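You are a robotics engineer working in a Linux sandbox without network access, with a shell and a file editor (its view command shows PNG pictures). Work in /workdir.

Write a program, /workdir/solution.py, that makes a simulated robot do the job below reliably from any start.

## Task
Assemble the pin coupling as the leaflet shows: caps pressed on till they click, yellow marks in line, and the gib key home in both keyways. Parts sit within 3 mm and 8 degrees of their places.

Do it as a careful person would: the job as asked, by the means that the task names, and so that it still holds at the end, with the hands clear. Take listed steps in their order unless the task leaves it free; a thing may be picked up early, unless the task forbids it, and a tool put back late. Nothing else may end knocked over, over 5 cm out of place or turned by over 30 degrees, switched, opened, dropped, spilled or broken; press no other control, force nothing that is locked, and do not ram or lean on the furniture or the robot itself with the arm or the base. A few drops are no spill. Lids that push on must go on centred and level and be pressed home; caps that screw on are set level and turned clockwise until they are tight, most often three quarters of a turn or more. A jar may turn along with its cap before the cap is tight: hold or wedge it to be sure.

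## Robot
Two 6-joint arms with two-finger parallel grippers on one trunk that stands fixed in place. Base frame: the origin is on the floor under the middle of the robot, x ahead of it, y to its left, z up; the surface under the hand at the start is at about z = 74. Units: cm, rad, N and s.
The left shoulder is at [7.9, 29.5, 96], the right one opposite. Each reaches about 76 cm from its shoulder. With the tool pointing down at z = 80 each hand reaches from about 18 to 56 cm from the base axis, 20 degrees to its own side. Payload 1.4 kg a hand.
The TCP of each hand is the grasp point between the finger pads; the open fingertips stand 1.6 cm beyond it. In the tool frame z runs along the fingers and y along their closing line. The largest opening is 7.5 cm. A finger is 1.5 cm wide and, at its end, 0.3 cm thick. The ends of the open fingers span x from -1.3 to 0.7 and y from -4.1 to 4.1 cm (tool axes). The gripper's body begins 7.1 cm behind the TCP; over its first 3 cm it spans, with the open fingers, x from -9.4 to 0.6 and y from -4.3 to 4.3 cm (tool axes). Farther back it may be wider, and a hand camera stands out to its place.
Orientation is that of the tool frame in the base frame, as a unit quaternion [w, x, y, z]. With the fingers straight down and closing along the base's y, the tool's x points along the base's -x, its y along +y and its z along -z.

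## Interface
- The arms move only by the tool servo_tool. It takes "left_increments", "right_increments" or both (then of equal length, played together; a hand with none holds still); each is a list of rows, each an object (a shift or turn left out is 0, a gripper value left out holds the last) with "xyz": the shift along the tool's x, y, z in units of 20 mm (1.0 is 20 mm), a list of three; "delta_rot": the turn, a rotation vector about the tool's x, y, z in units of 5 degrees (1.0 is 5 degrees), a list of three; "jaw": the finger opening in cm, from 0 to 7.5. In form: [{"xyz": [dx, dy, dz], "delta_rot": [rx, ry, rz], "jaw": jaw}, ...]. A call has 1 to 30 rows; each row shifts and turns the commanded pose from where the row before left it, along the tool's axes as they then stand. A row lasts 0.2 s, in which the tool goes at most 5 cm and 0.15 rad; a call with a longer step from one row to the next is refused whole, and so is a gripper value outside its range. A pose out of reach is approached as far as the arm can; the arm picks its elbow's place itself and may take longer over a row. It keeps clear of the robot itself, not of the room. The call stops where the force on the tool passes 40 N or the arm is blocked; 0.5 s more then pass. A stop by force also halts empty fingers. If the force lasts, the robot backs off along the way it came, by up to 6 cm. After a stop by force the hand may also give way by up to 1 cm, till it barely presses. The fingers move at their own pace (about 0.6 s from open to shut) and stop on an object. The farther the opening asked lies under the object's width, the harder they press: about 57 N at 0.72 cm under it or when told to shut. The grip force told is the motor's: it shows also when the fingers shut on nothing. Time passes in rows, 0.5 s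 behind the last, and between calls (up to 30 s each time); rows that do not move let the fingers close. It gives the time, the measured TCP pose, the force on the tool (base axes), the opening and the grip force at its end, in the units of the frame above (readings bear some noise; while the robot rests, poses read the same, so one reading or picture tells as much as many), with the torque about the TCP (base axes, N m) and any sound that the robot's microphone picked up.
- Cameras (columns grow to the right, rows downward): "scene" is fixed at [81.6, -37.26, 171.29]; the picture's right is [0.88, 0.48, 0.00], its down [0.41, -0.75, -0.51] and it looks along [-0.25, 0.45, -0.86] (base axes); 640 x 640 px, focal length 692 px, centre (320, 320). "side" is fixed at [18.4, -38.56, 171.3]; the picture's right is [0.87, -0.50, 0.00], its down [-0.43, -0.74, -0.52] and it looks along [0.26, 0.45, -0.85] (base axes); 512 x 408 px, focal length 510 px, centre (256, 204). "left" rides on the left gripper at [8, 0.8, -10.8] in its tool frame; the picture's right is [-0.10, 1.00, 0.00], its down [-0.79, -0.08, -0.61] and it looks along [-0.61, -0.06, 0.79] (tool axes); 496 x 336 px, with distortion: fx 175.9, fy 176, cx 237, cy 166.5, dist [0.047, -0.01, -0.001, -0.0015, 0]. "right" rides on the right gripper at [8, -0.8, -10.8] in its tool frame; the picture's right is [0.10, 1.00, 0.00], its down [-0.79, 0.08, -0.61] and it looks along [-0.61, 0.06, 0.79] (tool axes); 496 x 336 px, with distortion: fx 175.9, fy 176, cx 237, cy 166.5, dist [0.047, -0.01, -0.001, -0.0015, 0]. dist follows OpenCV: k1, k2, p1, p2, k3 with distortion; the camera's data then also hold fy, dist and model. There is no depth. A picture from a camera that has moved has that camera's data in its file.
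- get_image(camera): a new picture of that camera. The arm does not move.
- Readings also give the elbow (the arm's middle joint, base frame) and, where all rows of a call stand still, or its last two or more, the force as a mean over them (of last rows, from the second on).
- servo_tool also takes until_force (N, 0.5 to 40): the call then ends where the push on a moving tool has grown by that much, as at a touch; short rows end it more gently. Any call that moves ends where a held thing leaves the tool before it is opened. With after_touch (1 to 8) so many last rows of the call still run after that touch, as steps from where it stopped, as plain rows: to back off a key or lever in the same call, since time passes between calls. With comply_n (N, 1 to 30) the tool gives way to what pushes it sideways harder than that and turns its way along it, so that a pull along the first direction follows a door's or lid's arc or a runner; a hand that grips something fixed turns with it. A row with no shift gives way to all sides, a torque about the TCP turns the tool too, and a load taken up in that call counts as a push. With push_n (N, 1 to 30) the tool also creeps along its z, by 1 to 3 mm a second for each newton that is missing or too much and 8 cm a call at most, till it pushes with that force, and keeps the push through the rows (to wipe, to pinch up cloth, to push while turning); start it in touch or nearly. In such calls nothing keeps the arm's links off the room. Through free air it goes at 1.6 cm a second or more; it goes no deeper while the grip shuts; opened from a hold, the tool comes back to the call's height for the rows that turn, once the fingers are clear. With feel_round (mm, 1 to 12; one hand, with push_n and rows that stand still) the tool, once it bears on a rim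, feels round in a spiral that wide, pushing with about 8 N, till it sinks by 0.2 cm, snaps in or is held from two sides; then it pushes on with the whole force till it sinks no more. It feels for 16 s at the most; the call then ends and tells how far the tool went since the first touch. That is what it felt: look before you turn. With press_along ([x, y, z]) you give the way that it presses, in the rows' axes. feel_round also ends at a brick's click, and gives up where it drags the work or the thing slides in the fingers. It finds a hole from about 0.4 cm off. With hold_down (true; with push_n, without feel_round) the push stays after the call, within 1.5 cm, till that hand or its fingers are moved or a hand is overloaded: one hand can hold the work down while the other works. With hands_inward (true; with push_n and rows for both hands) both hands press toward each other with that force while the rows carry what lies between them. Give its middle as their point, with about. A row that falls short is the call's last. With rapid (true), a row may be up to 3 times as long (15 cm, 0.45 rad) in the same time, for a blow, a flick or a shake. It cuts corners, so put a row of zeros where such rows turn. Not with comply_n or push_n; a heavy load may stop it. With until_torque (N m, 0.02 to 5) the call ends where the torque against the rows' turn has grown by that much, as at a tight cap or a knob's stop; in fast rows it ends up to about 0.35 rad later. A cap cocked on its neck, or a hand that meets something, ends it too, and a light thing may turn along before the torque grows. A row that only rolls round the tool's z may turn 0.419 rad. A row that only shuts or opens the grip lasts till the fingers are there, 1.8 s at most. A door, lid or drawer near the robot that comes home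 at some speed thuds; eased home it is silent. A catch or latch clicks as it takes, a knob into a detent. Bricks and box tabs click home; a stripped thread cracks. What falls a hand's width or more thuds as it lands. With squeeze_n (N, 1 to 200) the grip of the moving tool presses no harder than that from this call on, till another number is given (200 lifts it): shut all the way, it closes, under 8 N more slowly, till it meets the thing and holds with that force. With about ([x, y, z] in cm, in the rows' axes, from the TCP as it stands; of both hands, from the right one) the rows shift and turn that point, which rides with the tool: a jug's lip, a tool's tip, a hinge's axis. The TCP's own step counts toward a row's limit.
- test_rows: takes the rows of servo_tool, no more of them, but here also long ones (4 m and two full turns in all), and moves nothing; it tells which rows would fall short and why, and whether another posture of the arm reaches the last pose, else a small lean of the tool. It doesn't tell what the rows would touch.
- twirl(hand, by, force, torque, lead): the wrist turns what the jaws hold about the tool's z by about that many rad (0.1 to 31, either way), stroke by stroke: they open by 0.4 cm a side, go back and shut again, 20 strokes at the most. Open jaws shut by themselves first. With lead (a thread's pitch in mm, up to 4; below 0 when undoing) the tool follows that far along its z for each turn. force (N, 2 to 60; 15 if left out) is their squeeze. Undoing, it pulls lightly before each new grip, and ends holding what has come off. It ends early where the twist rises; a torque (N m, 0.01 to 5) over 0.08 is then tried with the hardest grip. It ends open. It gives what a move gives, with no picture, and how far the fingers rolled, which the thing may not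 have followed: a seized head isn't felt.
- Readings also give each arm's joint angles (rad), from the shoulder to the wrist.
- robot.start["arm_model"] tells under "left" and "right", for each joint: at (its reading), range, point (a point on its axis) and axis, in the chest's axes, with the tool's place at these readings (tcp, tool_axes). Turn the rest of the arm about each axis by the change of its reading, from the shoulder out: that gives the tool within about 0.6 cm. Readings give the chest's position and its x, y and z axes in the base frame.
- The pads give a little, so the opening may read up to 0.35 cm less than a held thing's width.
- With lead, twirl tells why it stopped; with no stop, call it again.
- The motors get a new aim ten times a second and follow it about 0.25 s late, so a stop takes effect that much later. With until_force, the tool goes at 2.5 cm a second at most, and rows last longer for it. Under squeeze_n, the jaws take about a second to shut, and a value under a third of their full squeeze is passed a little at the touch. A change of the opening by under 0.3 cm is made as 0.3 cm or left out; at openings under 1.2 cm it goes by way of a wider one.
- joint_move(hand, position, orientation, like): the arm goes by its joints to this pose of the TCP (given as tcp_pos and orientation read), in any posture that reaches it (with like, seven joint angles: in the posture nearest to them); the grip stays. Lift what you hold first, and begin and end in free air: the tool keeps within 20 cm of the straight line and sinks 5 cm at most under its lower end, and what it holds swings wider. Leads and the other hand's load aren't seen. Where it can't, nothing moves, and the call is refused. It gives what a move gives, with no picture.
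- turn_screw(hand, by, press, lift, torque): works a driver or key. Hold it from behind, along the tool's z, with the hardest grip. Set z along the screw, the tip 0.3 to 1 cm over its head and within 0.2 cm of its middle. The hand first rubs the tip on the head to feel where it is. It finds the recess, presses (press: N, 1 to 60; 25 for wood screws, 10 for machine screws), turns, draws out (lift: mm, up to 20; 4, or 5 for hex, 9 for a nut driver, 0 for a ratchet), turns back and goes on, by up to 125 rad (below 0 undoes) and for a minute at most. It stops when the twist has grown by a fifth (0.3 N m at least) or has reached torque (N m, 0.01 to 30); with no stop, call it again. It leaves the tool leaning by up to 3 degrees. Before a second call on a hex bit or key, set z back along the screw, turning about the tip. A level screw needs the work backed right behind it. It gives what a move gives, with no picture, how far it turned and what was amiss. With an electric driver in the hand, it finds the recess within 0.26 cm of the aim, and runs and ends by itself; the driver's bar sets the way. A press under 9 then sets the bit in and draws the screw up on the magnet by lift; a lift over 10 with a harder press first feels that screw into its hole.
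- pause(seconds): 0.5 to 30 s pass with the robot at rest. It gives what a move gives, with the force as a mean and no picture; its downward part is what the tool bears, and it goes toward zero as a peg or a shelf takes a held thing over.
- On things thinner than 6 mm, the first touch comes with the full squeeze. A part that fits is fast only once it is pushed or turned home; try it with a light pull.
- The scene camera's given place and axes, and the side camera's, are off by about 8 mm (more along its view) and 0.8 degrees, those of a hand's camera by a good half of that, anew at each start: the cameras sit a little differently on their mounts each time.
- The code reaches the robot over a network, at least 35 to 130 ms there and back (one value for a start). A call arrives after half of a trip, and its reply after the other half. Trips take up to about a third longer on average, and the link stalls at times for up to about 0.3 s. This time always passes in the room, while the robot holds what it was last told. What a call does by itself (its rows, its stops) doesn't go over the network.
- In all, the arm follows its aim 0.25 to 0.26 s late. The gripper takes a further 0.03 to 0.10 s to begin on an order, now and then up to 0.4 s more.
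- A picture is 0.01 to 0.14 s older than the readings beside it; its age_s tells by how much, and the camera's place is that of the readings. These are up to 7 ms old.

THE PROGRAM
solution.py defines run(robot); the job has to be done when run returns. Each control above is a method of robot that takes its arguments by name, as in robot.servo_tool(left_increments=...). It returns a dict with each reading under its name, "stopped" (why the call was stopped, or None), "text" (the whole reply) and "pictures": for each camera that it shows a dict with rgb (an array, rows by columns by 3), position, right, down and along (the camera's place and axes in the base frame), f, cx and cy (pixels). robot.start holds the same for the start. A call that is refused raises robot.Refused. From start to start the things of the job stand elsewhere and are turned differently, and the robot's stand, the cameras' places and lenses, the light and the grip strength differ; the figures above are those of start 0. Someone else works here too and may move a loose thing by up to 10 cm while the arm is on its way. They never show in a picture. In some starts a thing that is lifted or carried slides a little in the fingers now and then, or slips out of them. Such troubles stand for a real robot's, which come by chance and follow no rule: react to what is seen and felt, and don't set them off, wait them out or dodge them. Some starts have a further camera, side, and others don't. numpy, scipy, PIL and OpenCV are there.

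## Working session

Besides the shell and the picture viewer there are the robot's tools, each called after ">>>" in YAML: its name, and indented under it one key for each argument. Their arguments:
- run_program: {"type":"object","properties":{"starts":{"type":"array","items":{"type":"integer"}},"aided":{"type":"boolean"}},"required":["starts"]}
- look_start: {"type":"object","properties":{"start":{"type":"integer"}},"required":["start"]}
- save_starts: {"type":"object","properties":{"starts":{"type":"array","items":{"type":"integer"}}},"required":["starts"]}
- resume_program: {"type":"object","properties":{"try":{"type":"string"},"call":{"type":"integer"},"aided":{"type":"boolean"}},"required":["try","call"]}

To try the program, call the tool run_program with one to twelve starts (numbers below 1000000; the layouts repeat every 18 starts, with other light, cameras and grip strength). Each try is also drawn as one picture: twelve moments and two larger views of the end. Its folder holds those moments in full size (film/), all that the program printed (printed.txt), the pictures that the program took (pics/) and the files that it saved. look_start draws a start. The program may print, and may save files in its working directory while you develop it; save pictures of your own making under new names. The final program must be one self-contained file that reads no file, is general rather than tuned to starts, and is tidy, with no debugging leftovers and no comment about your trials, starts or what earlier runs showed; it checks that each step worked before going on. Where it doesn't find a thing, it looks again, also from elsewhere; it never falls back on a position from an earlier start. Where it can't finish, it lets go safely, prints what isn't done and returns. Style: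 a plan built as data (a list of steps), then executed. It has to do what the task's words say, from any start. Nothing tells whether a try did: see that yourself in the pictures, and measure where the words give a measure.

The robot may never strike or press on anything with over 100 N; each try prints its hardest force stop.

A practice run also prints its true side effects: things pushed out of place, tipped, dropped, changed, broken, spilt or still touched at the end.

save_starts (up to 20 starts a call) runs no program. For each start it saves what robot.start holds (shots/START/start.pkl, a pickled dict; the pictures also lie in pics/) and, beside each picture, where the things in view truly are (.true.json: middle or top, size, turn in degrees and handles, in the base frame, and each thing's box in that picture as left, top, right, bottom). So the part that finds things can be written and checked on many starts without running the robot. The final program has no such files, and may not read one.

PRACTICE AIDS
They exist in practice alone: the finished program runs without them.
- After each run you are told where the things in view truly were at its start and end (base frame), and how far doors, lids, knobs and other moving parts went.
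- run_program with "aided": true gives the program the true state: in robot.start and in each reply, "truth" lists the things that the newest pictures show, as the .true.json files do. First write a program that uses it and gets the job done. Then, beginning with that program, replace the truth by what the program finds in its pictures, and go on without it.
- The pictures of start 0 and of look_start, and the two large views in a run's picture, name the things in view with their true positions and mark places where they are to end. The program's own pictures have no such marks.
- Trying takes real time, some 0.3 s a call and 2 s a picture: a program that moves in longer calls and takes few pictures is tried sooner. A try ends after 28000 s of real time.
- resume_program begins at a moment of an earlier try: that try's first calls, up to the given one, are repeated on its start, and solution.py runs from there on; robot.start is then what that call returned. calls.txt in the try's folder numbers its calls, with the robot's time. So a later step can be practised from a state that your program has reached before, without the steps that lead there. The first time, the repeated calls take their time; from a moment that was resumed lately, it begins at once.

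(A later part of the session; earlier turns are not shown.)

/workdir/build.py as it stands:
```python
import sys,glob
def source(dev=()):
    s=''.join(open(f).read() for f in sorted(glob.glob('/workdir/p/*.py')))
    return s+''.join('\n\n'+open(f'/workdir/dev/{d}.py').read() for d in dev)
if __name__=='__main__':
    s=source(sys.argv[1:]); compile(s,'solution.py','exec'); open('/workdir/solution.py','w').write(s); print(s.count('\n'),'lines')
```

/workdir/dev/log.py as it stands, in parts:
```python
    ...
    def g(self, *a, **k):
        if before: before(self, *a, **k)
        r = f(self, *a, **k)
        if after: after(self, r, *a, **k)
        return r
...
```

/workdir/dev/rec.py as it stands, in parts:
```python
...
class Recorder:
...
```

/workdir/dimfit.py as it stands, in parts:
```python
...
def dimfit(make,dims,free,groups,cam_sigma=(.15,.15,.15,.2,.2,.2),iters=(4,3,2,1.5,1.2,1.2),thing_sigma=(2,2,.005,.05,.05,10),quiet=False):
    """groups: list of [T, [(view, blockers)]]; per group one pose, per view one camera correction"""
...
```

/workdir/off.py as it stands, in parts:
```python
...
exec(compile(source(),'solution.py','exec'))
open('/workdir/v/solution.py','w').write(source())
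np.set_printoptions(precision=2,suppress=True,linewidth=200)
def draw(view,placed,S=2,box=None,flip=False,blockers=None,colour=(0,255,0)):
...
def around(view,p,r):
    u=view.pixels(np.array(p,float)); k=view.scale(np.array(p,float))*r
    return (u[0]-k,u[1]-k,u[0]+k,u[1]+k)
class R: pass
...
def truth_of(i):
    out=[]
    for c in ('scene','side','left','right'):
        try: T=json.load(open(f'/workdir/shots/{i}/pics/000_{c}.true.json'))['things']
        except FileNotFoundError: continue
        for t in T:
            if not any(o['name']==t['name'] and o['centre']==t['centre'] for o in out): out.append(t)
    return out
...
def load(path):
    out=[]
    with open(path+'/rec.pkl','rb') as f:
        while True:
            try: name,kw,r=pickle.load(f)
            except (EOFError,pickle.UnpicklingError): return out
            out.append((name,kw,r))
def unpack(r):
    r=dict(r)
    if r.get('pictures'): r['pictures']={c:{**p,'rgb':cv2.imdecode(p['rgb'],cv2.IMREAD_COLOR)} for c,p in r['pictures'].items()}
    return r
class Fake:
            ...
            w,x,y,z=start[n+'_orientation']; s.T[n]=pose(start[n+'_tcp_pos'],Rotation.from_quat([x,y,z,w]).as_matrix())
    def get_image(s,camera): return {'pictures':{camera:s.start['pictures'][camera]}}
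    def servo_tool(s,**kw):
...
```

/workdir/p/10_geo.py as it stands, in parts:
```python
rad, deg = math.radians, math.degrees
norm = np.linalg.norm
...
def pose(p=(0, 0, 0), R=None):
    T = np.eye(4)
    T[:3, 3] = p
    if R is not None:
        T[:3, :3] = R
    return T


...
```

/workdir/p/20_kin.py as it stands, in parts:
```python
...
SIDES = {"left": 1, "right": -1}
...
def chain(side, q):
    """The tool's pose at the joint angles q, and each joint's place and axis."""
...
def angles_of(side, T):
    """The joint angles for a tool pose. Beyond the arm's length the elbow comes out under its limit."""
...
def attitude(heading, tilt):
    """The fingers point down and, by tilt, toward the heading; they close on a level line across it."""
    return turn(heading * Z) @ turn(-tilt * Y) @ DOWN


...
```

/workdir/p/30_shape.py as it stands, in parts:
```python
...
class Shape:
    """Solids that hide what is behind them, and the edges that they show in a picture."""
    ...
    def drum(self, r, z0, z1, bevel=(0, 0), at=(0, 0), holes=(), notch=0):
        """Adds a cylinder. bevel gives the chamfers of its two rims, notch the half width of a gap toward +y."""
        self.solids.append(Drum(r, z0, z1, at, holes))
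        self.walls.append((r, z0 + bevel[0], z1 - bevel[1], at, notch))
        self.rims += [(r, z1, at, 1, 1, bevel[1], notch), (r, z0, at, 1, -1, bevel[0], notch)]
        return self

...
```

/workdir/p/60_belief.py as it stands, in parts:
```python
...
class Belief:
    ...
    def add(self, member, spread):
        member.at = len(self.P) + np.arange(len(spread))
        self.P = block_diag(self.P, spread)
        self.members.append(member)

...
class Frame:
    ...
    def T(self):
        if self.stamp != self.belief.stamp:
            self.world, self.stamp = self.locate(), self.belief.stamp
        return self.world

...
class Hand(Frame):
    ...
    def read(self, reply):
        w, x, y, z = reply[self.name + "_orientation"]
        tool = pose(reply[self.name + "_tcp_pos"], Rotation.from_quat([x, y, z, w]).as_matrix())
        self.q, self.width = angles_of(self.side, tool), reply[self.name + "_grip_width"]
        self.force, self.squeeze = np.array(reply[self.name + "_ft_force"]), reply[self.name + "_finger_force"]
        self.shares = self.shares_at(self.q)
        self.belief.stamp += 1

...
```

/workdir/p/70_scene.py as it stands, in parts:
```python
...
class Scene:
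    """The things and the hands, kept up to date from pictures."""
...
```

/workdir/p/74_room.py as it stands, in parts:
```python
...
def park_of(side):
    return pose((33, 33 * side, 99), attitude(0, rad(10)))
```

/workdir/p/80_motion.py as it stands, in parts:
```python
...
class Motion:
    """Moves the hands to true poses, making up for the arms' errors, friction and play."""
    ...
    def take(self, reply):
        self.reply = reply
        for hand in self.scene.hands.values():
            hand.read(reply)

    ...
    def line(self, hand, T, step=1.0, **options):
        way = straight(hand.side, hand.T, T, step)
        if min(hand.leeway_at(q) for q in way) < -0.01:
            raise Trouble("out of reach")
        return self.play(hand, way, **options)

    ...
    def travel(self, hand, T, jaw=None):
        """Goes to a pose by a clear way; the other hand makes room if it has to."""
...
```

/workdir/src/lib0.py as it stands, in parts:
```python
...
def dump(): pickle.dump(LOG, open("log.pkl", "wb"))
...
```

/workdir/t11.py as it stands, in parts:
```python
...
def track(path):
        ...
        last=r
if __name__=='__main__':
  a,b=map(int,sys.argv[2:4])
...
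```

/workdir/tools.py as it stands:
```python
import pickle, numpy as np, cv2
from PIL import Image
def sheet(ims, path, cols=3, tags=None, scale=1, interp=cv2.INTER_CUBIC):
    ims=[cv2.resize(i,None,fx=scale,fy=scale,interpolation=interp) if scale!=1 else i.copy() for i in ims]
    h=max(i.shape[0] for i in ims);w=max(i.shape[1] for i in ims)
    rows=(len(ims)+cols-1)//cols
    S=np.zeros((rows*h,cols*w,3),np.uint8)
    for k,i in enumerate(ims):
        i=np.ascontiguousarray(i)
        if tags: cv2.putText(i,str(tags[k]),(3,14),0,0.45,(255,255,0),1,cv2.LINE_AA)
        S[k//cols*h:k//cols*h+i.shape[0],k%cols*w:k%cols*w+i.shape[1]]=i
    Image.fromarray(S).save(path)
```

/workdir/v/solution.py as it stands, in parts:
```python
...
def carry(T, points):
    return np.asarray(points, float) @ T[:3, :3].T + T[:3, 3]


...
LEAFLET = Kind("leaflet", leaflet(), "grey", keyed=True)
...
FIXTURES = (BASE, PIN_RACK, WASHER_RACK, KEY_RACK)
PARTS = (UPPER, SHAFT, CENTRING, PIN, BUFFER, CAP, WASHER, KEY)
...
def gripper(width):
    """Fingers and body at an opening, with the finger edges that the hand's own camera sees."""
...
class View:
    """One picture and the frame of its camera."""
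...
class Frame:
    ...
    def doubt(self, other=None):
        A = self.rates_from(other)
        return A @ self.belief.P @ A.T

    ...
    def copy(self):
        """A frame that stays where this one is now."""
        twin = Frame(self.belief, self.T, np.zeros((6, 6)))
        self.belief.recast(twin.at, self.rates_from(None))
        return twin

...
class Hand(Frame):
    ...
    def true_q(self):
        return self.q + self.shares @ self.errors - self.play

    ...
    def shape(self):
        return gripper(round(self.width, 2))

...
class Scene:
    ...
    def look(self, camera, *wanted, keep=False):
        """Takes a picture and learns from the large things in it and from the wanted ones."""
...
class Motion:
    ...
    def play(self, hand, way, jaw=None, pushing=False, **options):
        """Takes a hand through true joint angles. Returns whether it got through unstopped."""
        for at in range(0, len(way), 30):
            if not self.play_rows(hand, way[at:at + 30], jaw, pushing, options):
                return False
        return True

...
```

View /workdir/v/a.png

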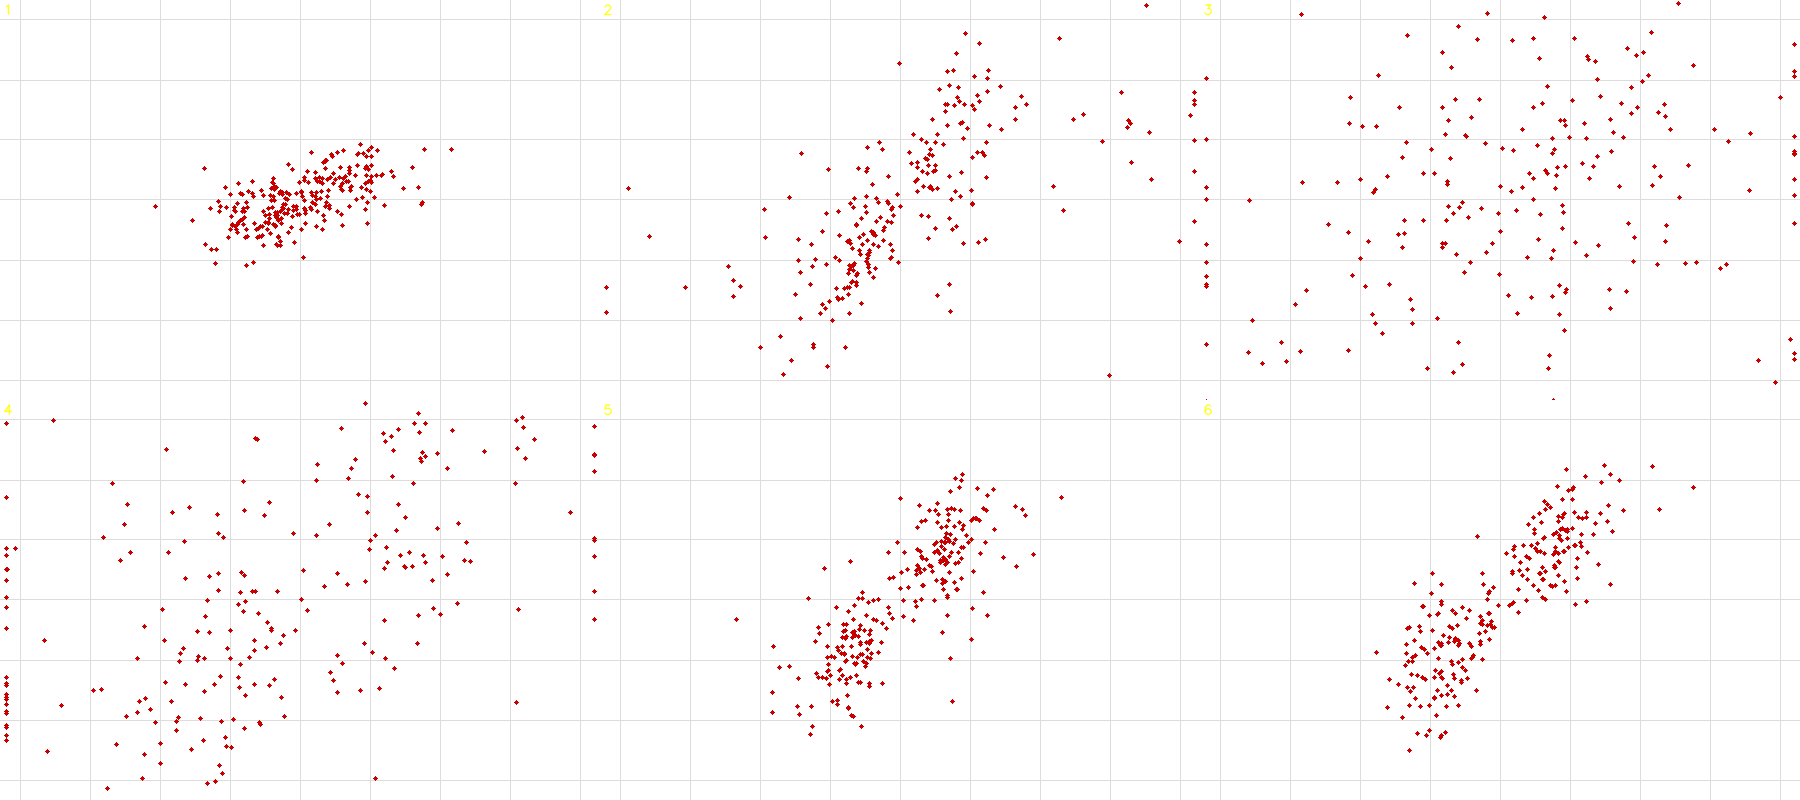

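```bash
cd /workdir && cat > dev/small.py <<'E'
def run(robot):
    robot = Recorder(robot)
    S = Scene(robot); M = Motion(robot, S)
    rng = np.random.default_rng(int(abs(robot.start["left_tcp_pos"][0]) * 1000))
    tilt = rng.choice([10, 25, 35]); reach = {10: 44, 25: 52, 35: 57}[tilt]
    for h in S.hands.values():
        M.travel(h, park_of(h.side))
    for h in S.hands.values():
        M.travel(h, pose((6 + reach, 28 * h.side, 91), attitude(rad(rng.uniform(-25, 25)), rad(tilt))))
    def go(d, rows=1, still=0):
        kw = {}
        for n, h in S.hands.items():
            v = h.T[:3, :3].T @ (d() / rows)
            kw[n + "_increments"] = [{"xyz": (v / 2).tolist()}] * rows + [{"xyz": [0, 0, 0]}] * still
        M.take(robot.servo_tool(**kw))
    for i in range(10): go(lambda: np.zeros(3))
    for i in range(5): go(lambda: np.zeros(3), 5)
    for i in range(3): M.take(robot.pause(seconds=1))
    for c in range(10):
        go(lambda: 2.4 * Z, 3)
        for k in range(4): go(lambda: np.r_[rng.normal(0, .08, 2) * (c >= 3), -.6], 2)
    for i in range(30): go(lambda: rng.normal(0, .12, 3))
    for i in range(25): go(lambda: rng.normal(0, .12, 3), 1, 4)
E
python3 build.py rec small
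```

```text
1976 lines
```

>>> run_program:
  starts: [0,2,9]
  aided: true

```text
start 0: the program ran to its end; ended at 147 s after 127 calls; force stops 0; side effects: none; picture: runs/009_start0/film.png
truly, at the start (base frame, cm): drive pin middle [50.2, 20.8, 76.2], turned 7.0 degrees; brass pin washer middle [46.9, 43.9, 76.2], turned -93.0 degrees; rubber buffer middle [64.2, 5.8, 74.8], turned -58.0 degrees; drive pin middle [37.8, 54.5, 76.2], turned -46.0 degrees; brass pin washer middle [46.6, 39.1, 76.2], turned -93.0 degrees; rubber buffer middle [49.4, -28.2, 74.8], turned 151.0 degrees; drive pin middle [39.2, 22.4, 76.2], turned -52.0 degrees; brass pin washer middle [46.4, 34.3, 76.2], turned -93.0 degrees; rubber buffer middle [59.6, -5.1, 74.8], turned 113.0 degrees; drive pin middle [43.5, 16.4, 76.2], turned -126.0 degrees; brass pin washer middle [46.1, 29.5, 76.2], turned -93.0 degrees; rubber buffer middle [48.1, -9.7, 74.8], turned 7.0 degrees; centring piece middle [64.9, 24.8, 75.1], turned 125.0 degrees; upper coupling half middle [64.4, -18.5, 75.7], turned 171.0 degrees; keywayed shaft middle [49.2, 57.2, 77.1], turned 2.0 degrees; gib key middle [56.8, 32.4, 76.5], turned -99.0 degrees
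truly, at the end (base frame, cm): drive pin middle [50.2, 20.8, 76.2], turned 7.0 degrees; brass pin washer middle [46.9, 43.9, 76.2], turned -93.0 degrees; rubber buffer middle [64.2, 5.8, 74.8], turned -58.0 degrees; drive pin middle [37.8, 54.5, 76.2], turned -46.0 degrees; brass pin washer middle [46.6, 39.1, 76.2], turned -93.0 degrees; rubber buffer middle [49.4, -28.2, 74.8], turned 151.0 degrees; drive pin middle [39.2, 22.4, 76.2], turned -52.0 degrees; brass pin washer middle [46.4, 34.3, 76.2], turned -93.0 degrees; rubber buffer middle [59.6, -5.1, 74.8], turned 113.0 degrees; drive pin middle [43.5, 16.4, 76.2], turned -126.0 degrees; brass pin washer middle [46.1, 29.5, 76.2], turned -93.0 degrees; rubber buffer middle [48.1, -9.7, 74.8], turned 7.0 degrees; centring piece middle [64.9, 24.8, 75.1], turned 125.0 degrees; upper coupling half middle [64.4, -18.5, 75.7], turned 171.0 degrees; keywayed shaft middle [49.2, 57.2, 77.1], turned 2.0 degrees; gib key middle [56.8, 32.4, 76.5], turned -99.0 degrees

start 2: the program ran to its end; ended at 151 s after 127 calls; force stops 0; side effects: none; picture: runs/009_start2/film.png
truly, at the start (base frame, cm): drive pin middle [58.6, -6.1, 76.2], turned -134.0 degrees; brass pin washer middle [39.4, 27.2, 76.2], turned -85.0 degrees; rubber buffer middle [53.7, 5.2, 74.8], turned -130.0 degrees; drive pin middle [46.2, 4.6, 76.2], turned -156.0 degrees; brass pin washer middle [39.8, 22.4, 76.2], turned -85.0 degrees; rubber buffer middle [36.1, -4.9, 74.8], turned 32.0 degrees; drive pin middle [60.1, 23.0, 76.2], turned -34.0 degrees; brass pin washer middle [40.3, 17.6, 76.2], turned -85.0 degrees; rubber buffer middle [53.9, -44.6, 74.8], turned 145.0 degrees; drive pin middle [60.1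, 5.5, 76.2], turned -39.0 degrees; brass pin washer middle [40.7, 12.9, 76.2], turned -85.0 degrees; rubber buffer middle [34.2, -48.9, 74.8], turned -142.0 degrees; centring piece middle [49.1, 10.7, 75.1], turned -34.0 degrees; upper coupling half middle [34.1, -21.8, 75.7], turned 179.0 degrees; keywayed shaft middle [39.3, 2.7, 77.1], turned 25.0 degrees; gib key middle [53.4, 12.7, 76.5], turned -92.0 degrees
truly, at the end (base frame, cm): drive pin middle [58.6, -6.1, 76.2], turned -134.0 degrees; brass pin washer middle [39.4, 27.2, 76.2], turned -85.0 degrees; rubber buffer middle [53.7, 5.2, 74.8], turned -130.0 degrees; drive pin middle [46.2, 4.6, 76.2], turned -156.0 degrees; brass pin washer middle [39.8, 22.4, 76.2], turned -85.0 degrees; rubber buffer middle [36.1, -4.9, 74.8], turned 32.0 degrees; drive pin middle [60.1, 23.0, 76.2], turned -34.0 degrees; brass pin washer middle [40.3, 17.6, 76.2], turned -85.0 degrees; rubber buffer middle [53.9, -44.6, 74.8], turned 145.0 degrees; drive pin middle [60.1, 5.5, 76.2], turned -39.0 degrees; brass pin washer middle [40.7, 12.9, 76.2], turned -85.0 degrees; rubber buffer middle [34.2, -48.9, 74.8], turned -142.0 degrees; centring piece middle [49.1, 10.7, 75.1], turned -34.0 degrees; upper coupling half middle [34.1, -21.8, 75.7], turned 179.0 degrees; keywayed shaft middle [39.3, 2.7, 77.1], turned 25.0 degrees; gib key middle [53.4, 12.7, 76.5], turned -92.0 degrees

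start 9: the program ran to its end; ended at 141 s after 127 calls; force stops 0; side effects: none; picture: runs/009_start9/film.png
truly, at the start (base frame, cm): drive pin middle [69.0, 32.5, 76.2], turned -111.0 degrees; brass pin washer middle [45.1, 30.2, 76.2], turned -74.0 degrees; rubber buffer middle [35.8, -11.8, 74.8], turned -34.0 degrees; drive pin middle [43.9, 41.5, 76.2], turned 27.0 degrees; brass pin washer middle [46.4, 25.5, 76.2], turned -74.0 degrees; rubber buffer middle [47.0, -25.1, 74.8], turned 58.0 degrees; drive pin middle [63.9, 22.3, 76.2], turned 136.0 degrees; brass pin washer middle [47.8, 20.9, 76.2], turned -74.0 degrees; rubber buffer middle [52.3, -6.0, 74.8], turned 40.0 degrees; drive pin middle [34.8, 0.7, 76.2], turned -147.0 degrees; brass pin washer middle [49.1, 16.3, 76.2], turned -74.0 degrees; rubber buffer middle [40.8, -20.5, 74.8], turned 95.0 degrees; centring piece middle [65.5, 39.3, 75.1], turned -101.0 degrees; upper coupling half middle [50.9, -15.7, 75.7], turned -3.0 degrees; keywayed shaft middle [42.3, 10.5, 77.1], turned 29.0 degrees; gib key middle [58.7, 28.8, 76.5], turned -86.0 degrees
truly, at the end (base frame, cm): drive pin middle [69.0, 32.5, 76.2], turned -111.0 degrees; brass pin washer middle [45.1, 30.2, 76.2], turned -74.0 degrees; rubber buffer middle [35.8, -11.8, 74.8], turned -34.0 degrees; drive pin middle [43.9, 41.5, 76.2], turned 27.0 degrees; brass pin washer middle [46.4, 25.5, 76.2], turned -74.0 degrees; rubber buffer middle [47.0, -25.1, 74.8], turned 58.0 degrees; drive pin middle [63.9, 22.3, 76.2], turned 136.0 degrees; brass pin washer middle [47.8, 20.9, 76.2], turned -74.0 degrees; rubber buffer middle [52.3, -6.0, 74.8], turned 40.0 degrees; drive pin middle [34.8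, 0.7, 76.2], turned -147.0 degrees; brass pin washer middle [49.1, 16.3, 76.2], turned -74.0 degrees; rubber buffer middle [40.8, -20.5, 74.8], turned 95.0 degrees; centring piece middle [65.5, 39.3, 75.1], turned -101.0 degrees; upper coupling half middle [50.9, -15.7, 75.7], turned -3.0 degrees; keywayed shaft middle [42.3, 10.5, 77.1], turned 29.0 degrees; gib key middle [58.7, 28.8, 76.5], turned -86.0 degrees
```

```bash
cd /workdir && cat > t13.py <<'E'
exec(open('/workdir/t11.py').read().split("if __name__")[0])
import glob
ims=[]
for path in sorted(glob.glob('runs/009_*'))[:2]:
  for arm in SIDES:
    L=[x for x in track(path) if x[1]==arm and x[0]>4]
    E=np.array([np.degrees(angles_of(SIDES[arm],x[4][-1])-angles_of(SIDES[arm],x[6])) for x in L])
    P=np.array([x[4][-1][:3,3]-x[6][:3,3] for x in L])*10
    im=np.full((540,960,3),255,np.uint8)
    for k in range(9):
        y0=30+60*k; cv2.line(im,(0,y0),(960,y0),(220,220,220)); v=(E[:,k]-np.median(E[:,k]))*60 if k<6 else (P[:,k-6]-np.median(P[:,k-6]))*10
        pts=np.c_[np.arange(len(v))*8,y0-v].astype(np.int32); cv2.polylines(im,[pts],False,(200,0,0) if k<6 else (0,0,200))
        for p in pts: cv2.circle(im,tuple(p.tolist()),2,(0,0,0),-1)
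    for x in (10,15,65,95): cv2.line(im,(x*8-4,0),(x*8-4,540),(0,180,0))
    ims.append(im); print(np.median(E,0),np.median(P,0),P[2:15].std(0),np.degrees(angles_of(SIDES[arm],L[0][6])))
sheet(ims,'v/a.png',2)
E
python3 t13.py
```

```text
[-0.09  0.06 -0.07 -0.11  0.4   0.25] [ 0.78  0.11 -0.26] [0.14 0.05 0.1 ] [-3.52 45.48 57.86 52.49  7.48 16.75]
[-0.02  0.4  -0.38  0.01  0.16 -0.25] [ 1.35  0.48 -1.46] [0.12 0.05 0.  ] [ 1.98 45.2  58.3  51.58  2.01  4.16]
[ 0.15 -0.23  0.48 -0.47 -0.22 -0.21] [ 0.18  0.73 -0.38] [0.05 0.05 0.07] [ -3.49  40.09  65.19  64.72  -2.63 -14.99]
[ 0.04 -0.18  0.27 -0.25 -0.01 -0.06] [-0.07  0.45  0.58] [0.08 0.03 0.04] [  2.3   39.9   65.69  64.16  -3.25 -19.34]
```

View /workdir/v/a.png

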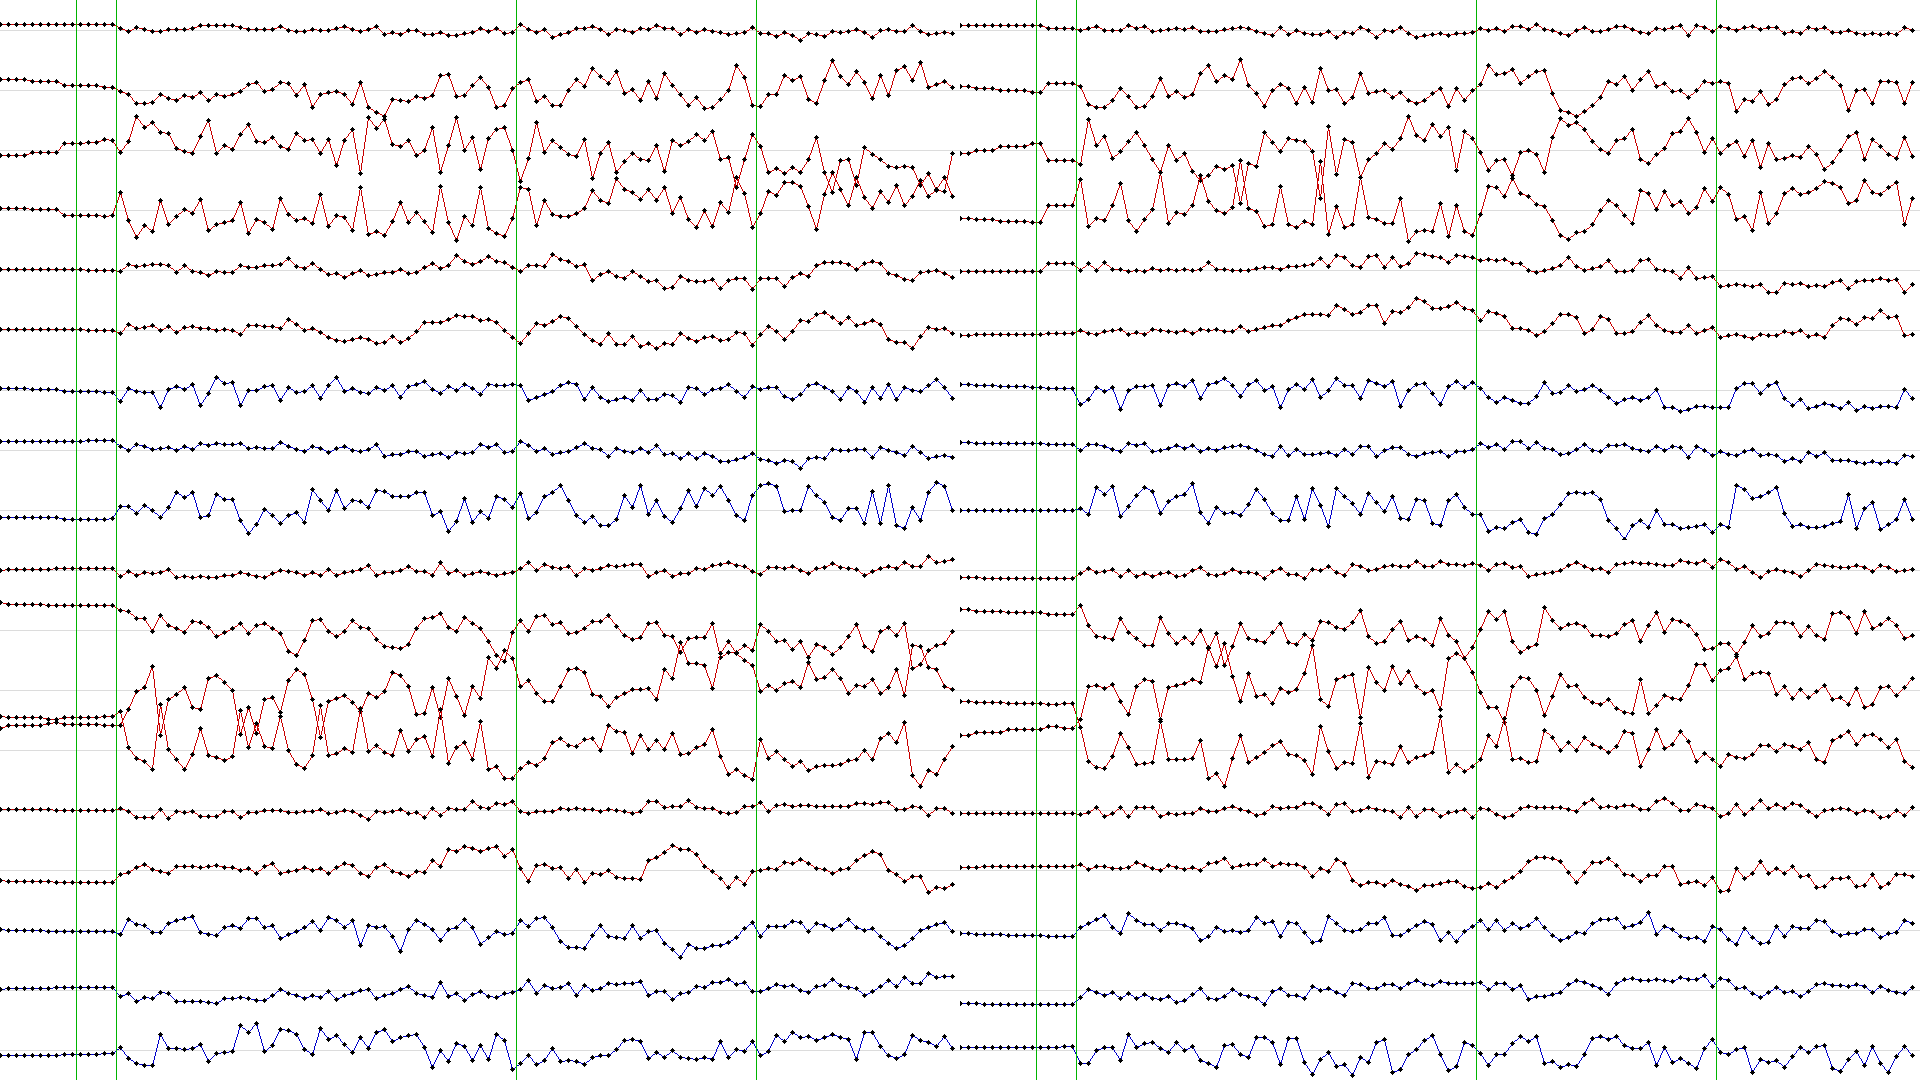

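```bash
cd /workdir && cat > t14.py <<'E'
exec(open('/workdir/t11.py').read().split("if __name__")[0])
import glob
def data(lo,hi,cond=lambda k:True):
    out=[]
    for path in sorted(glob.glob('runs/009_*')):
      for arm in SIDES:
        L=[x for x in track(path) if x[1]==arm and x[0]>4]; s=SIDES[arm]
        A=lambda T:np.degrees(angles_of(s,T))
        E=np.array([A(x[4][-1])-A(x[6]) for x in L]); m=E[15:].mean(0)
        for k in range(lo,hi):
            if cond(k):
                x=L[k]; _,pl,ax=chain(s,angles_of(s,x[6])); J=np.cross(ax,x[6][:3,3]-pl).T*10*np.pi/180
                out.append((E[k-1]-m,A(x[4][-1])-A(x[3]),E[k]-m,J,A(x[6])-A(x[5]),A(L[k-1][6])-A(L[k-1][5])))
    return [np.array([o[i] for o in out]) for i in range(6)]
for name,d in (('down',data(15,65,lambda k:(k-15)%5>=2)),('first down',data(15,65,lambda k:(k-15)%5==1)),('rand',data(66,95)),('rand+wait',data(96,120))):
    e0,dc,e1,J,dq,dq0=d; n=len(e0)
    cart=lambda r:np.einsum('nij,nj->ni',J,r).std(0)
    print(name,n,'lag sd',cart(e1),'dp-dcmd',cart(dq-dc),'joint',(dq-dc).std(0))
    res=np.zeros_like(e1)
    for j in range(6):
        F=np.c_[np.ones(n),e0[:,j],dc[:,j],np.tanh(dc[:,j]/.15),np.tanh(dq0[:,j]/.1)]; c=np.linalg.lstsq(F,e1[:,j],rcond=None)[0]; res[:,j]=e1[:,j]-F@c; print('   J',j+1,c,res[:,j].std().round(3))
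    print('  per joint',cart(res))
    F=np.c_[np.ones(n),e0,dc,np.tanh(dc/.15)]; c=np.linalg.lstsq(F,e1,rcond=None)[0]; r=e1-F@c; print('  full',cart(r)*np.sqrt(n/(n-19)),r.std(0)); 
    if name=='rand': print(np.corrcoef(r.T)); print(c.T)
E
python3 t14.py
```

```text
down 180 lag sd [0.54 0.6  1.23] dp-dcmd [0.57 0.46 1.38] joint [0.06 0.17 0.29 0.19 0.07 0.08]
   J 1 [-0.01  0.6   0.14  0.02  0.01] 0.045
   J 2 [-0.01  0.6   0.19  0.08 -0.02] 0.104
   J 3 [ 6.33  0.51  0.01 -6.36  0.04] 0.248
   J 4 [-24189.24      0.55      0.06 -24188.2      -1.04] 0.164
   J 5 [ 0.01  0.76 -1.55  0.38  0.04] 0.057
   J 6 [0.01 0.79 0.52 0.03 0.04] 0.057
  per joint [0.47 0.39 0.82]
  full [0.48 0.39 0.8 ] [0.04 0.1  0.23 0.15 0.05 0.06]
first down 60 lag sd [0.57 0.57 1.27] dp-dcmd [0.74 0.47 1.82] joint [0.06 0.18 0.39 0.23 0.08 0.08]
   J 1 [ 0.01  0.63  0.75 -0.08  0.02] 0.041
   J 2 [-0.06  0.61  0.27  0.07  0.05] 0.108
   J 3 [-113.31    0.38   -0.05  226.9   113.31] 0.295
   J 4 [-2661.78     0.41     0.01 -5323.19 -2661.78] 0.176
   J 5 [-0.01  0.68 -3.36  0.67  0.05] 0.065
   J 6 [-0.    0.93  0.89 -0.03  0.05] 0.055
  per joint [0.57 0.35 1.03]
  full [0.54 0.35 0.91] [0.03 0.1  0.24 0.14 0.06 0.05]
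rand 174 lag sd [0.96 0.53 1.44] dp-dcmd [0.83 0.48 1.31] joint [0.06 0.2  0.3  0.25 0.08 0.11]
   J 1 [ 0.    0.49  0.35 -0.03  0.  ] 0.042
   J 2 [-0.01  0.48  0.1   0.11 -0.01] 0.121
   J 3 [ 0.01  0.5   0.03  0.06 -0.04] 0.245
   J 4 [0.03 0.49 0.21 0.08 0.01] 0.149
   J 5 [-0.    0.84  1.02 -0.04  0.03] 0.066
   J 6 [-0.    0.76  0.45  0.05  0.04] 0.059
  per joint [0.63 0.35 0.8 ]
  full [0.61 0.34 0.78] [0.04 0.11 0.22 0.14 0.06 0.06]
[[ 1.    0.   -0.07  0.04 -0.41 -0.38]
 [ 0.    1.   -0.78  0.66  0.05 -0.09]
 [-0.07 -0.78  1.   -0.72  0.01  0.06]
 [ 0.04  0.66 -0.72  1.   -0.01 -0.06]
 [-0.41  0.05  0.01 -0.01  1.    0.4 ]
 [-0.38 -0.09  0.06 -0.06  0.4   1.  ]]
[[  0.     0.48   0.07   0.02  -0.02   0.04  -0.01   3.51   0.91   0.93   0.92   3.54   3.3   -0.7    0.    -0.     0.    -0.6   -0.67]
 [ -0.01  -0.02   0.41  -0.13  -0.1    0.15  -0.13  -0.68  -0.83  -0.93  -0.97  -3.07  -0.71  -0.26   0.12   0.01   0.04   0.48  -0.25]
 [  0.01   0.57   0.21   0.65   0.14  -0.65   0.49 -28.68   3.8    3.84   3.92 -17.18 -27.9    5.25  -0.03   0.01  -0.11   2.11   5.13]
 [  0.02  -0.35  -0.06  -0.06   0.5    0.29  -0.23  15.4   -1.86  -1.82  -1.63  12.74  14.69  -2.22   0.    -0.04   0.06  -1.64  -2.11]
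 [  0.     0.38  -0.04  -0.04  -0.03   0.69   0.19   9.58  -0.99  -0.98  -0.93   4.63   9.14   0.07   0.01   0.01  -0.02  -0.01   0.03]
 [ -0.     0.01  -0.    -0.01  -0.03   0.07   0.77 -11.8   -0.01  -0.04  -0.03 -11.   -11.25   1.76  -0.02  -0.01  -0.01   1.55   1.79]]
rand+wait 144 lag sd [0.8  0.64 1.47] dp-dcmd [0.79 0.44 1.61] joint [0.06 0.23 0.28 0.26 0.09 0.11]
   J 1 [-0.    0.59  0.09  0.02 -0.  ] 0.047
   J 2 [-0.    0.49  0.26  0.06  0.01] 0.126
   J 3 [-0.    0.52  0.05  0.05  0.  ] 0.226
   J 4 [0.02 0.54 0.24 0.1  0.02] 0.159
   J 5 [-0.01  0.83 -0.89  0.29  0.06] 0.065
   J 6 [-0.    0.76  0.3   0.09  0.04] 0.058
  per joint [0.53 0.36 0.77]
  full [0.5  0.35 0.75] [0.04 0.11 0.2  0.15 0.07 0.06]
```

```bash
cd /workdir && cat > rp.py <<'E'
"replay(path) -> namespace of that run's own program; ns['go']() plays it"
import sys,pickle,io
import numpy as np,cv2
class End(Exception): pass
class Replay:
    class Refused(Exception): pass
    def __init__(s,path,upto=10**9):
        s.f=open(path+'/rec.pkl','rb'); s.n=0; s.clock=0; s.upto=upto; s.start=s.next('start',{}); s.n=0
    def next(s,want,kw):
        try: name,k,r=pickle.load(s.f)
        except (EOFError,pickle.UnpicklingError): raise End()
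        s.n+=1
        if s.n>s.upto: raise End()
        if name!=want or (name=='get_image' and k!=kw): print('DIVERGED at',s.n,name,k if name=='get_image' else '',want); raise End()
        if 'refused' in r: raise s.Refused(r['refused'])
        r=dict(r); s.clock=r.get('clock',s.clock); s.kw=k
        if r.get('pictures'): r['pictures']={c:{**p,'rgb':cv2.imdecode(p['rgb'],cv2.IMREAD_COLOR)} for c,p in r['pictures'].items()}
        s.last=r
        return r
    def __getattr__(s,name): return lambda **kw: s.next(name,kw)
def replay(path,upto=10**9,quiet=True,src=None):
    ns={'OFFLINE':True,'__name__':'sol'}
    import types; m=types.ModuleType('sol'); m.__dict__.update(ns); sys.modules['sol']=m; ns=m.__dict__
    exec(compile(src or open(path+'/solution.py').read(),path+'/solution.py','exec'),ns)
    if quiet: ns['LOG']=io.StringIO(); ns['print']=lambda *a,**k:None
    rob=ns['ROBOT']=Replay(path,upto)
    def go():
        try: ns['run'](rob)
        except End: pass
    ns['go']=go
    return ns
def snapshots(path,upto=10**9):
    "what each look had: picture, camera pose, things, hands"
    ns=replay(path,upto); out=[]; look=ns['Scene'].look; rob=ns['ROBOT']
    def hook(S,camera,*wanted,**k):
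        before={id(t):t.T.copy() for t in S.things}
        v=look(S,camera,*wanted,**k); p=dict(rob.last['pictures'][camera]); p['rgb']=cv2.imencode('.png',p['rgb'])[1]
        out.append(dict(n=rob.n,camera=camera,picture=p,T=v.frame.T.copy(),colour=v.table_colour,truth=rob.last.get('truth'),
            things=[dict(kind=t.kind.name,T=t.T.copy(),before=before.get(id(t)),state=t.state,wanted=t in wanted,id=id(t),doubt=t.doubt(v.frame),fit=(v.seen[t].seen,v.seen[t].rate,v.seen[t].surprise) if t in v.seen else None) for t in S.things],
            hands={n:dict(T=h.T.copy(),q=h.q.copy(),true_q=h.true_q.copy(),width=h.width,play=h.play.copy(),errors=h.errors.copy(),held=h.held and id(h.held),force=h.force) for n,h in S.hands.items()}))
        return v
    ns['Scene'].look=hook; ns['go']()
    pickle.dump(out,open(path+'/snap.pkl','wb'))
if __name__=='__main__':
    for p in sys.argv[1:]: snapshots(p); print(p,'ok')
E
cat >> off.py <<'E'
KINDS={k.name:k for k in FIXTURES+PARTS+(LEAFLET,)}
def snaps(path): return pickle.load(open(path+'/snap.pkl','rb'))
def view_of(s):
    f=R(); f.T=s['T']; v=View({**s['picture'],'rgb':cv2.imdecode(s['picture']['rgb'],cv2.IMREAD_COLOR)},f); v.table_colour=s['colour']
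    v.placed=[(KINDS[t['kind']].shape,t['T']) for t in s['things']]
    v.hands=[(gripper(round(h['width'],2)),h['T']) for h in s['hands'].values()]
    return v
def crop(s,p=None,r=3,S=320,outline=True):
    v=view_of(s)
    if p is None: p=[carry(t['T'],KINDS[t['kind']].shape.middle) for t in s['things'] if t['wanted']][-1]
    return draw(v,v.placed+v.hands if outline else [],S,around(v,p,r),flip=s['camera'] in SIDES)
E
(python3 rp.py runs/008_start{0,2,9} & python3 rp.py runs/008_start{13,16,17}; wait); python3 - <<'E'
exec(open('/workdir/off.py').read())
ims=[];tags=[]
for st,ns in ((2,(77,81,87,92,93,110,111,113,114,119,120,137,138,161,162,164,165,41)),):
    for s in snaps(f'runs/008_start{st}'):
        if s['n'] in ns: ims.append(crop(s)); tags.append(f"{s['n']} {s['camera']}")
sheet(ims,'v/a.png',6,tags)
E
```

```text
runs/008_start13 ok
runs/008_start16 ok
runs/008_start17 ok
runs/008_start0 ok
runs/008_start2 ok
runs/008_start9 ok
```

View /workdir/v/a.png

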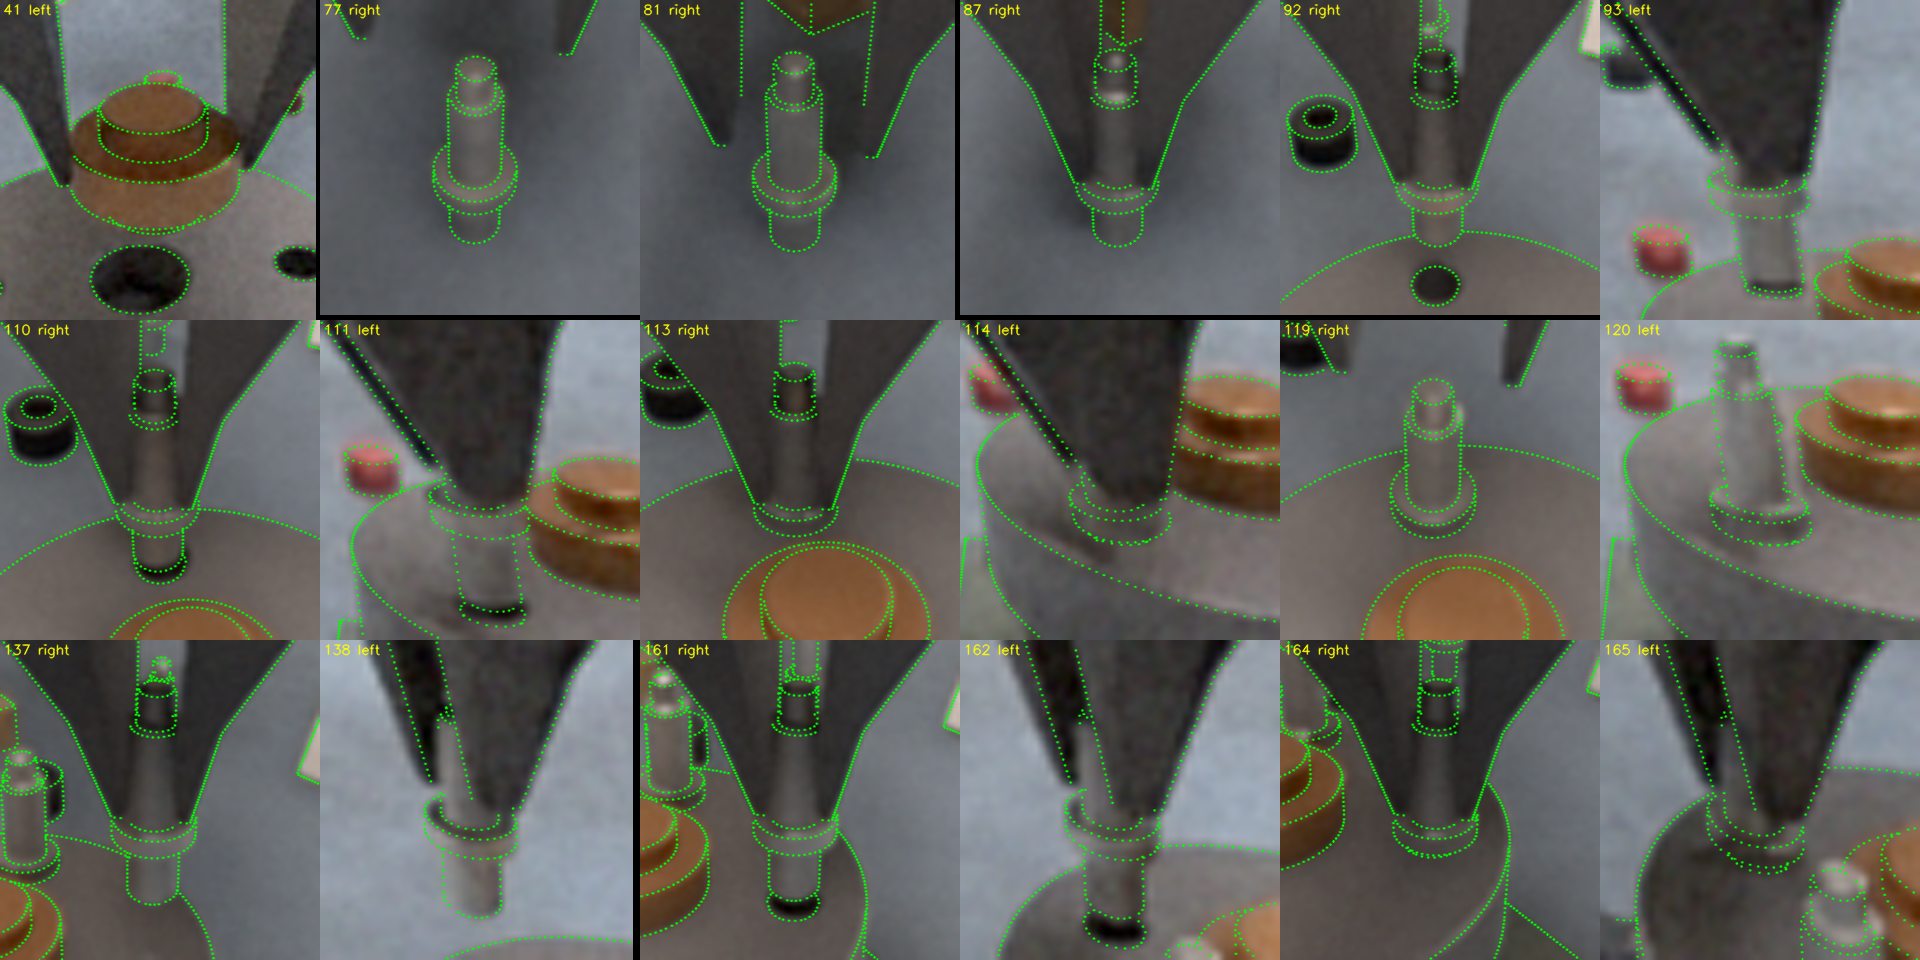

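```bash
cd /workdir && cat dimfit.py; python3 - <<'E'
exec(open('/workdir/off.py').read())
seen=set()
for i in range(18):
  for t in truth_of(i):
    k=(t['name'],tuple(t['size']),t['centre'][2],t['tilt'])
    if k not in seen: seen.add(k); print(k)
print(t)
E
```

```text
from scipy.spatial import cKDTree
def dimfit(make,dims,free,groups,cam_sigma=(.15,.15,.15,.2,.2,.2),iters=(4,3,2,1.5,1.2,1.2),thing_sigma=(2,2,.005,.05,.05,10),quiet=False):
    """groups: list of [T, [(view, blockers)]]; per group one pose, per view one camera correction"""
    dims=dict(dims); nf=len(free); nv=sum(len(g[1]) for g in groups); N=nf+6*len(groups)+6*nv
    cs=np.linalg.inv(spread_of(*cam_sigma)); ts=np.linalg.inv(spread_of(*thing_sigma))
    T0=[g[0].copy() for g in groups]; C=[np.zeros(6) for _ in range(nv)]; Tt=[np.zeros(6) for g in groups]
    for R in iters:
      for rep in range(2):
        sh=make(dims); pert=[make({**dims,k:dims[k]+1e-4}) for k in free]
        H=np.zeros((N,N)); g=np.zeros(N); iv=0; ss=0; n=0
        for ig,(T,vs) in enumerate(groups):
            a=nf+6*ig; H[a:a+6,a:a+6]+=ts; g[a:a+6]-=ts@Tt[ig]
            for v,bl in vs:
                b=nf+6*len(groups)+6*iv; H[b:b+6,b:b+6]+=cs; g[b:b+6]-=cs@C[iv]
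                Tw=T0[ig]@twist(Tt[ig]); Tv=v.frame.T@twist(C[iv])@inv(v.frame.T)@Tw
                l=v.outline(sh,Tv,bl); iv+=1
                if len(l.uv)<8: continue
                off,con=v.nearest_edges(l,R); J=np.zeros((len(off),N))
                F=np.einsum('nk,nkj->nj',l.normals,v.flow(Tv,l.points)); J[:,a:a+6]=F; J[:,b:b+6]=F@adjoint(inv(Tv)@v.frame.T)
                step=max(1.5/v.scale(Tv[:3,3]),.06)
                for j,ps in enumerate(pert):
                    P2=ps.edges(carry(inv(Tv),v.eye),step)[0]; dd,ii=cKDTree(P2).query(l.points); P2=np.where((dd<1e-3)[:,None],P2[ii],l.points)
                    J[:,j]=((v.pixels(carry(Tv,P2))-l.uv)*l.normals).sum(1)/1e-4
                w=l.weights*np.minimum(con/10,1)**2/(1+(off/(.4*R))**2); ss+=(w*off**2).sum(); n+=w.sum()
                w=w*2/math.sqrt(len(w))/EDGE_NOISE**2
                H+=J.T@(J*w[:,None]); g+=J.T@(w*off)
        H[:nf,:nf]+=4*np.eye(nf); d=np.linalg.solve(H,g)
        for j,k in enumerate(free): dims[k]+=d[j]
        for i in range(len(groups)): Tt[i]+=d[nf+6*i:][:6]
        for i in range(nv): C[i]+=d[nf+6*len(groups)+6*i:][:6]
    sd=np.sqrt(np.diag(np.linalg.inv(H)))
    if not quiet: print(' '.join(f'{k}={dims[k]:.3f}({sd[j]:.3f})' for j,k in enumerate(free)),'rms',round(math.sqrt(ss/n),3),'views',nv)
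    out=[];iv=0
    for ig,(T,vs) in enumerate(groups):
        Tw=T0[ig]@twist(Tt[ig]); groups[ig][0]=Tw
        for v,bl in vs: out.append((v,v.frame.T@twist(C[iv])@inv(v.frame.T)@Tw,bl)); iv+=1
    return dims,out
('drive pin', (1.6, 1.6, 4.5), 76.2, 0)
('brass pin washer', (2.2, 2.2, 0.4), 76.2, 0)
('rubber buffer', (2.2, 2.2, 1.6), 74.8, 0)
('centring piece', (3.2, 3.2, 2.2), 75.1, 0)
('upper coupling half', (9.8, 9.8, 3.4), 75.7, 0)
('keywayed shaft', (1.9, 2.0, 6.2), 77.1, 0)
('gib key', (1.4, 0.6, 3.9), 76.5, 2)
('drive pin', (1.6, 1.6, 4.5), 74.8, 104)
('drive pin', (1.6, 1.6, 4.5), 75.0, 75)
('drive pin', (1.6, 1.6, 4.5), 77.0, 0)
('centring piece', (3.2, 3.2, 2.2), 75.4, 43)
{'name': 'gib key', 'centre': [59.4, 10.3, 76.5], 'size': [1.4, 0.6, 3.9], 'yaw': -120.0, 'tilt': 2, 'foot_top_z': [74.6, 78.5], 'box': [458, 366, 469, 378]}
```

```bash
cd /workdir && cat > t15.py <<'E'
exec(open('/workdir/off.py').read()); exec(open('/workdir/dimfit.py').read())
import glob
SN={p:snaps(p) for p in sorted(glob.glob('runs/008_*'))}
def groups_of(kind,states,far=19,most=6):
    G=[]
    for p,ss in SN.items():
        by={}
        for s in ss:
            for t in s['things']:
                if t['kind']==kind and t['state'] in states and t['wanted'] and s['camera'] in SIDES and norm(t['T'][:3,3]-s['T'][:3,3])<far and t['fit']:
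                    v=view_of(s); sh=KINDS[kind].shape; bl=v.before(sh,t['T'],[x for x in v.placed+v.hands if not np.allclose(x[1],t['T'])])
                    key=(t['id'],round(t['T'][2,3]/2)) if t['state']!='held' else (t['id'],s['n']//2)
                    by.setdefault(key,[t['T'],[]])[1].append((v,bl))
        G+=list(by.values())[:most]
    return G
def mk(d):
    shape=Shape().drum(d['r0'],0,d['z1'],(d['b0'],0)).drum(.8,d['z1'],d['z2'],(.03,.04))
    return shape.drum(d['r1'],d['z2'],d['z3'],(0,d['b1'])).drum(d['r2'],d['z3'],4.5,(0,d['b2']))
d0=dict(r0=.5,z1=1.3,z2=1.75,z3=3.8,r1=.5,r2=.35,b0=.1,b1=.1,b2=.1)
if __name__=='__main__':
  G=[g for g in groups_of('pin',['loose']) if g[0][2,3]<75]
  d,out=dimfit(mk,d0,list(d0),G,thing_sigma=(1,1,.1,.3,.3,10))
  G=groups_of('pin',['held'],40)
  d,out2=dimfit(mk,d0,list(d0),G,thing_sigma=(1,1,1,3,3,10))
  ims=[]
  for v,T,bl in out[::3][:6]+out2[::3][:6]:
    ims+=[draw(v,[(mk(d),T)],380,around(v,carry(T,(0,0,2.2)),2.8),True,bl),draw(v,[],380,around(v,carry(T,(0,0,2.2)),2.8),True)]
  sheet(ims[:20],'v/a.png',5)
E
python3 t15.py
```

```text
r0=0.503(0.006) z1=1.380(0.022) z2=1.872(0.017) z3=3.860(0.015) r1=0.492(0.003) r2=0.311(0.005) b0=0.193(0.027) b1=-0.003(0.015) b2=0.006(0.023) rms 0.264 views 25
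r0=0.485(0.006) z1=1.296(0.022) z2=1.760(0.020) z3=3.723(0.016) r1=0.500(0.007) r2=0.308(0.008) b0=0.068(0.035) b1=-0.502(0.063) b2=0.408(0.030) rms 0.29 views 29
```

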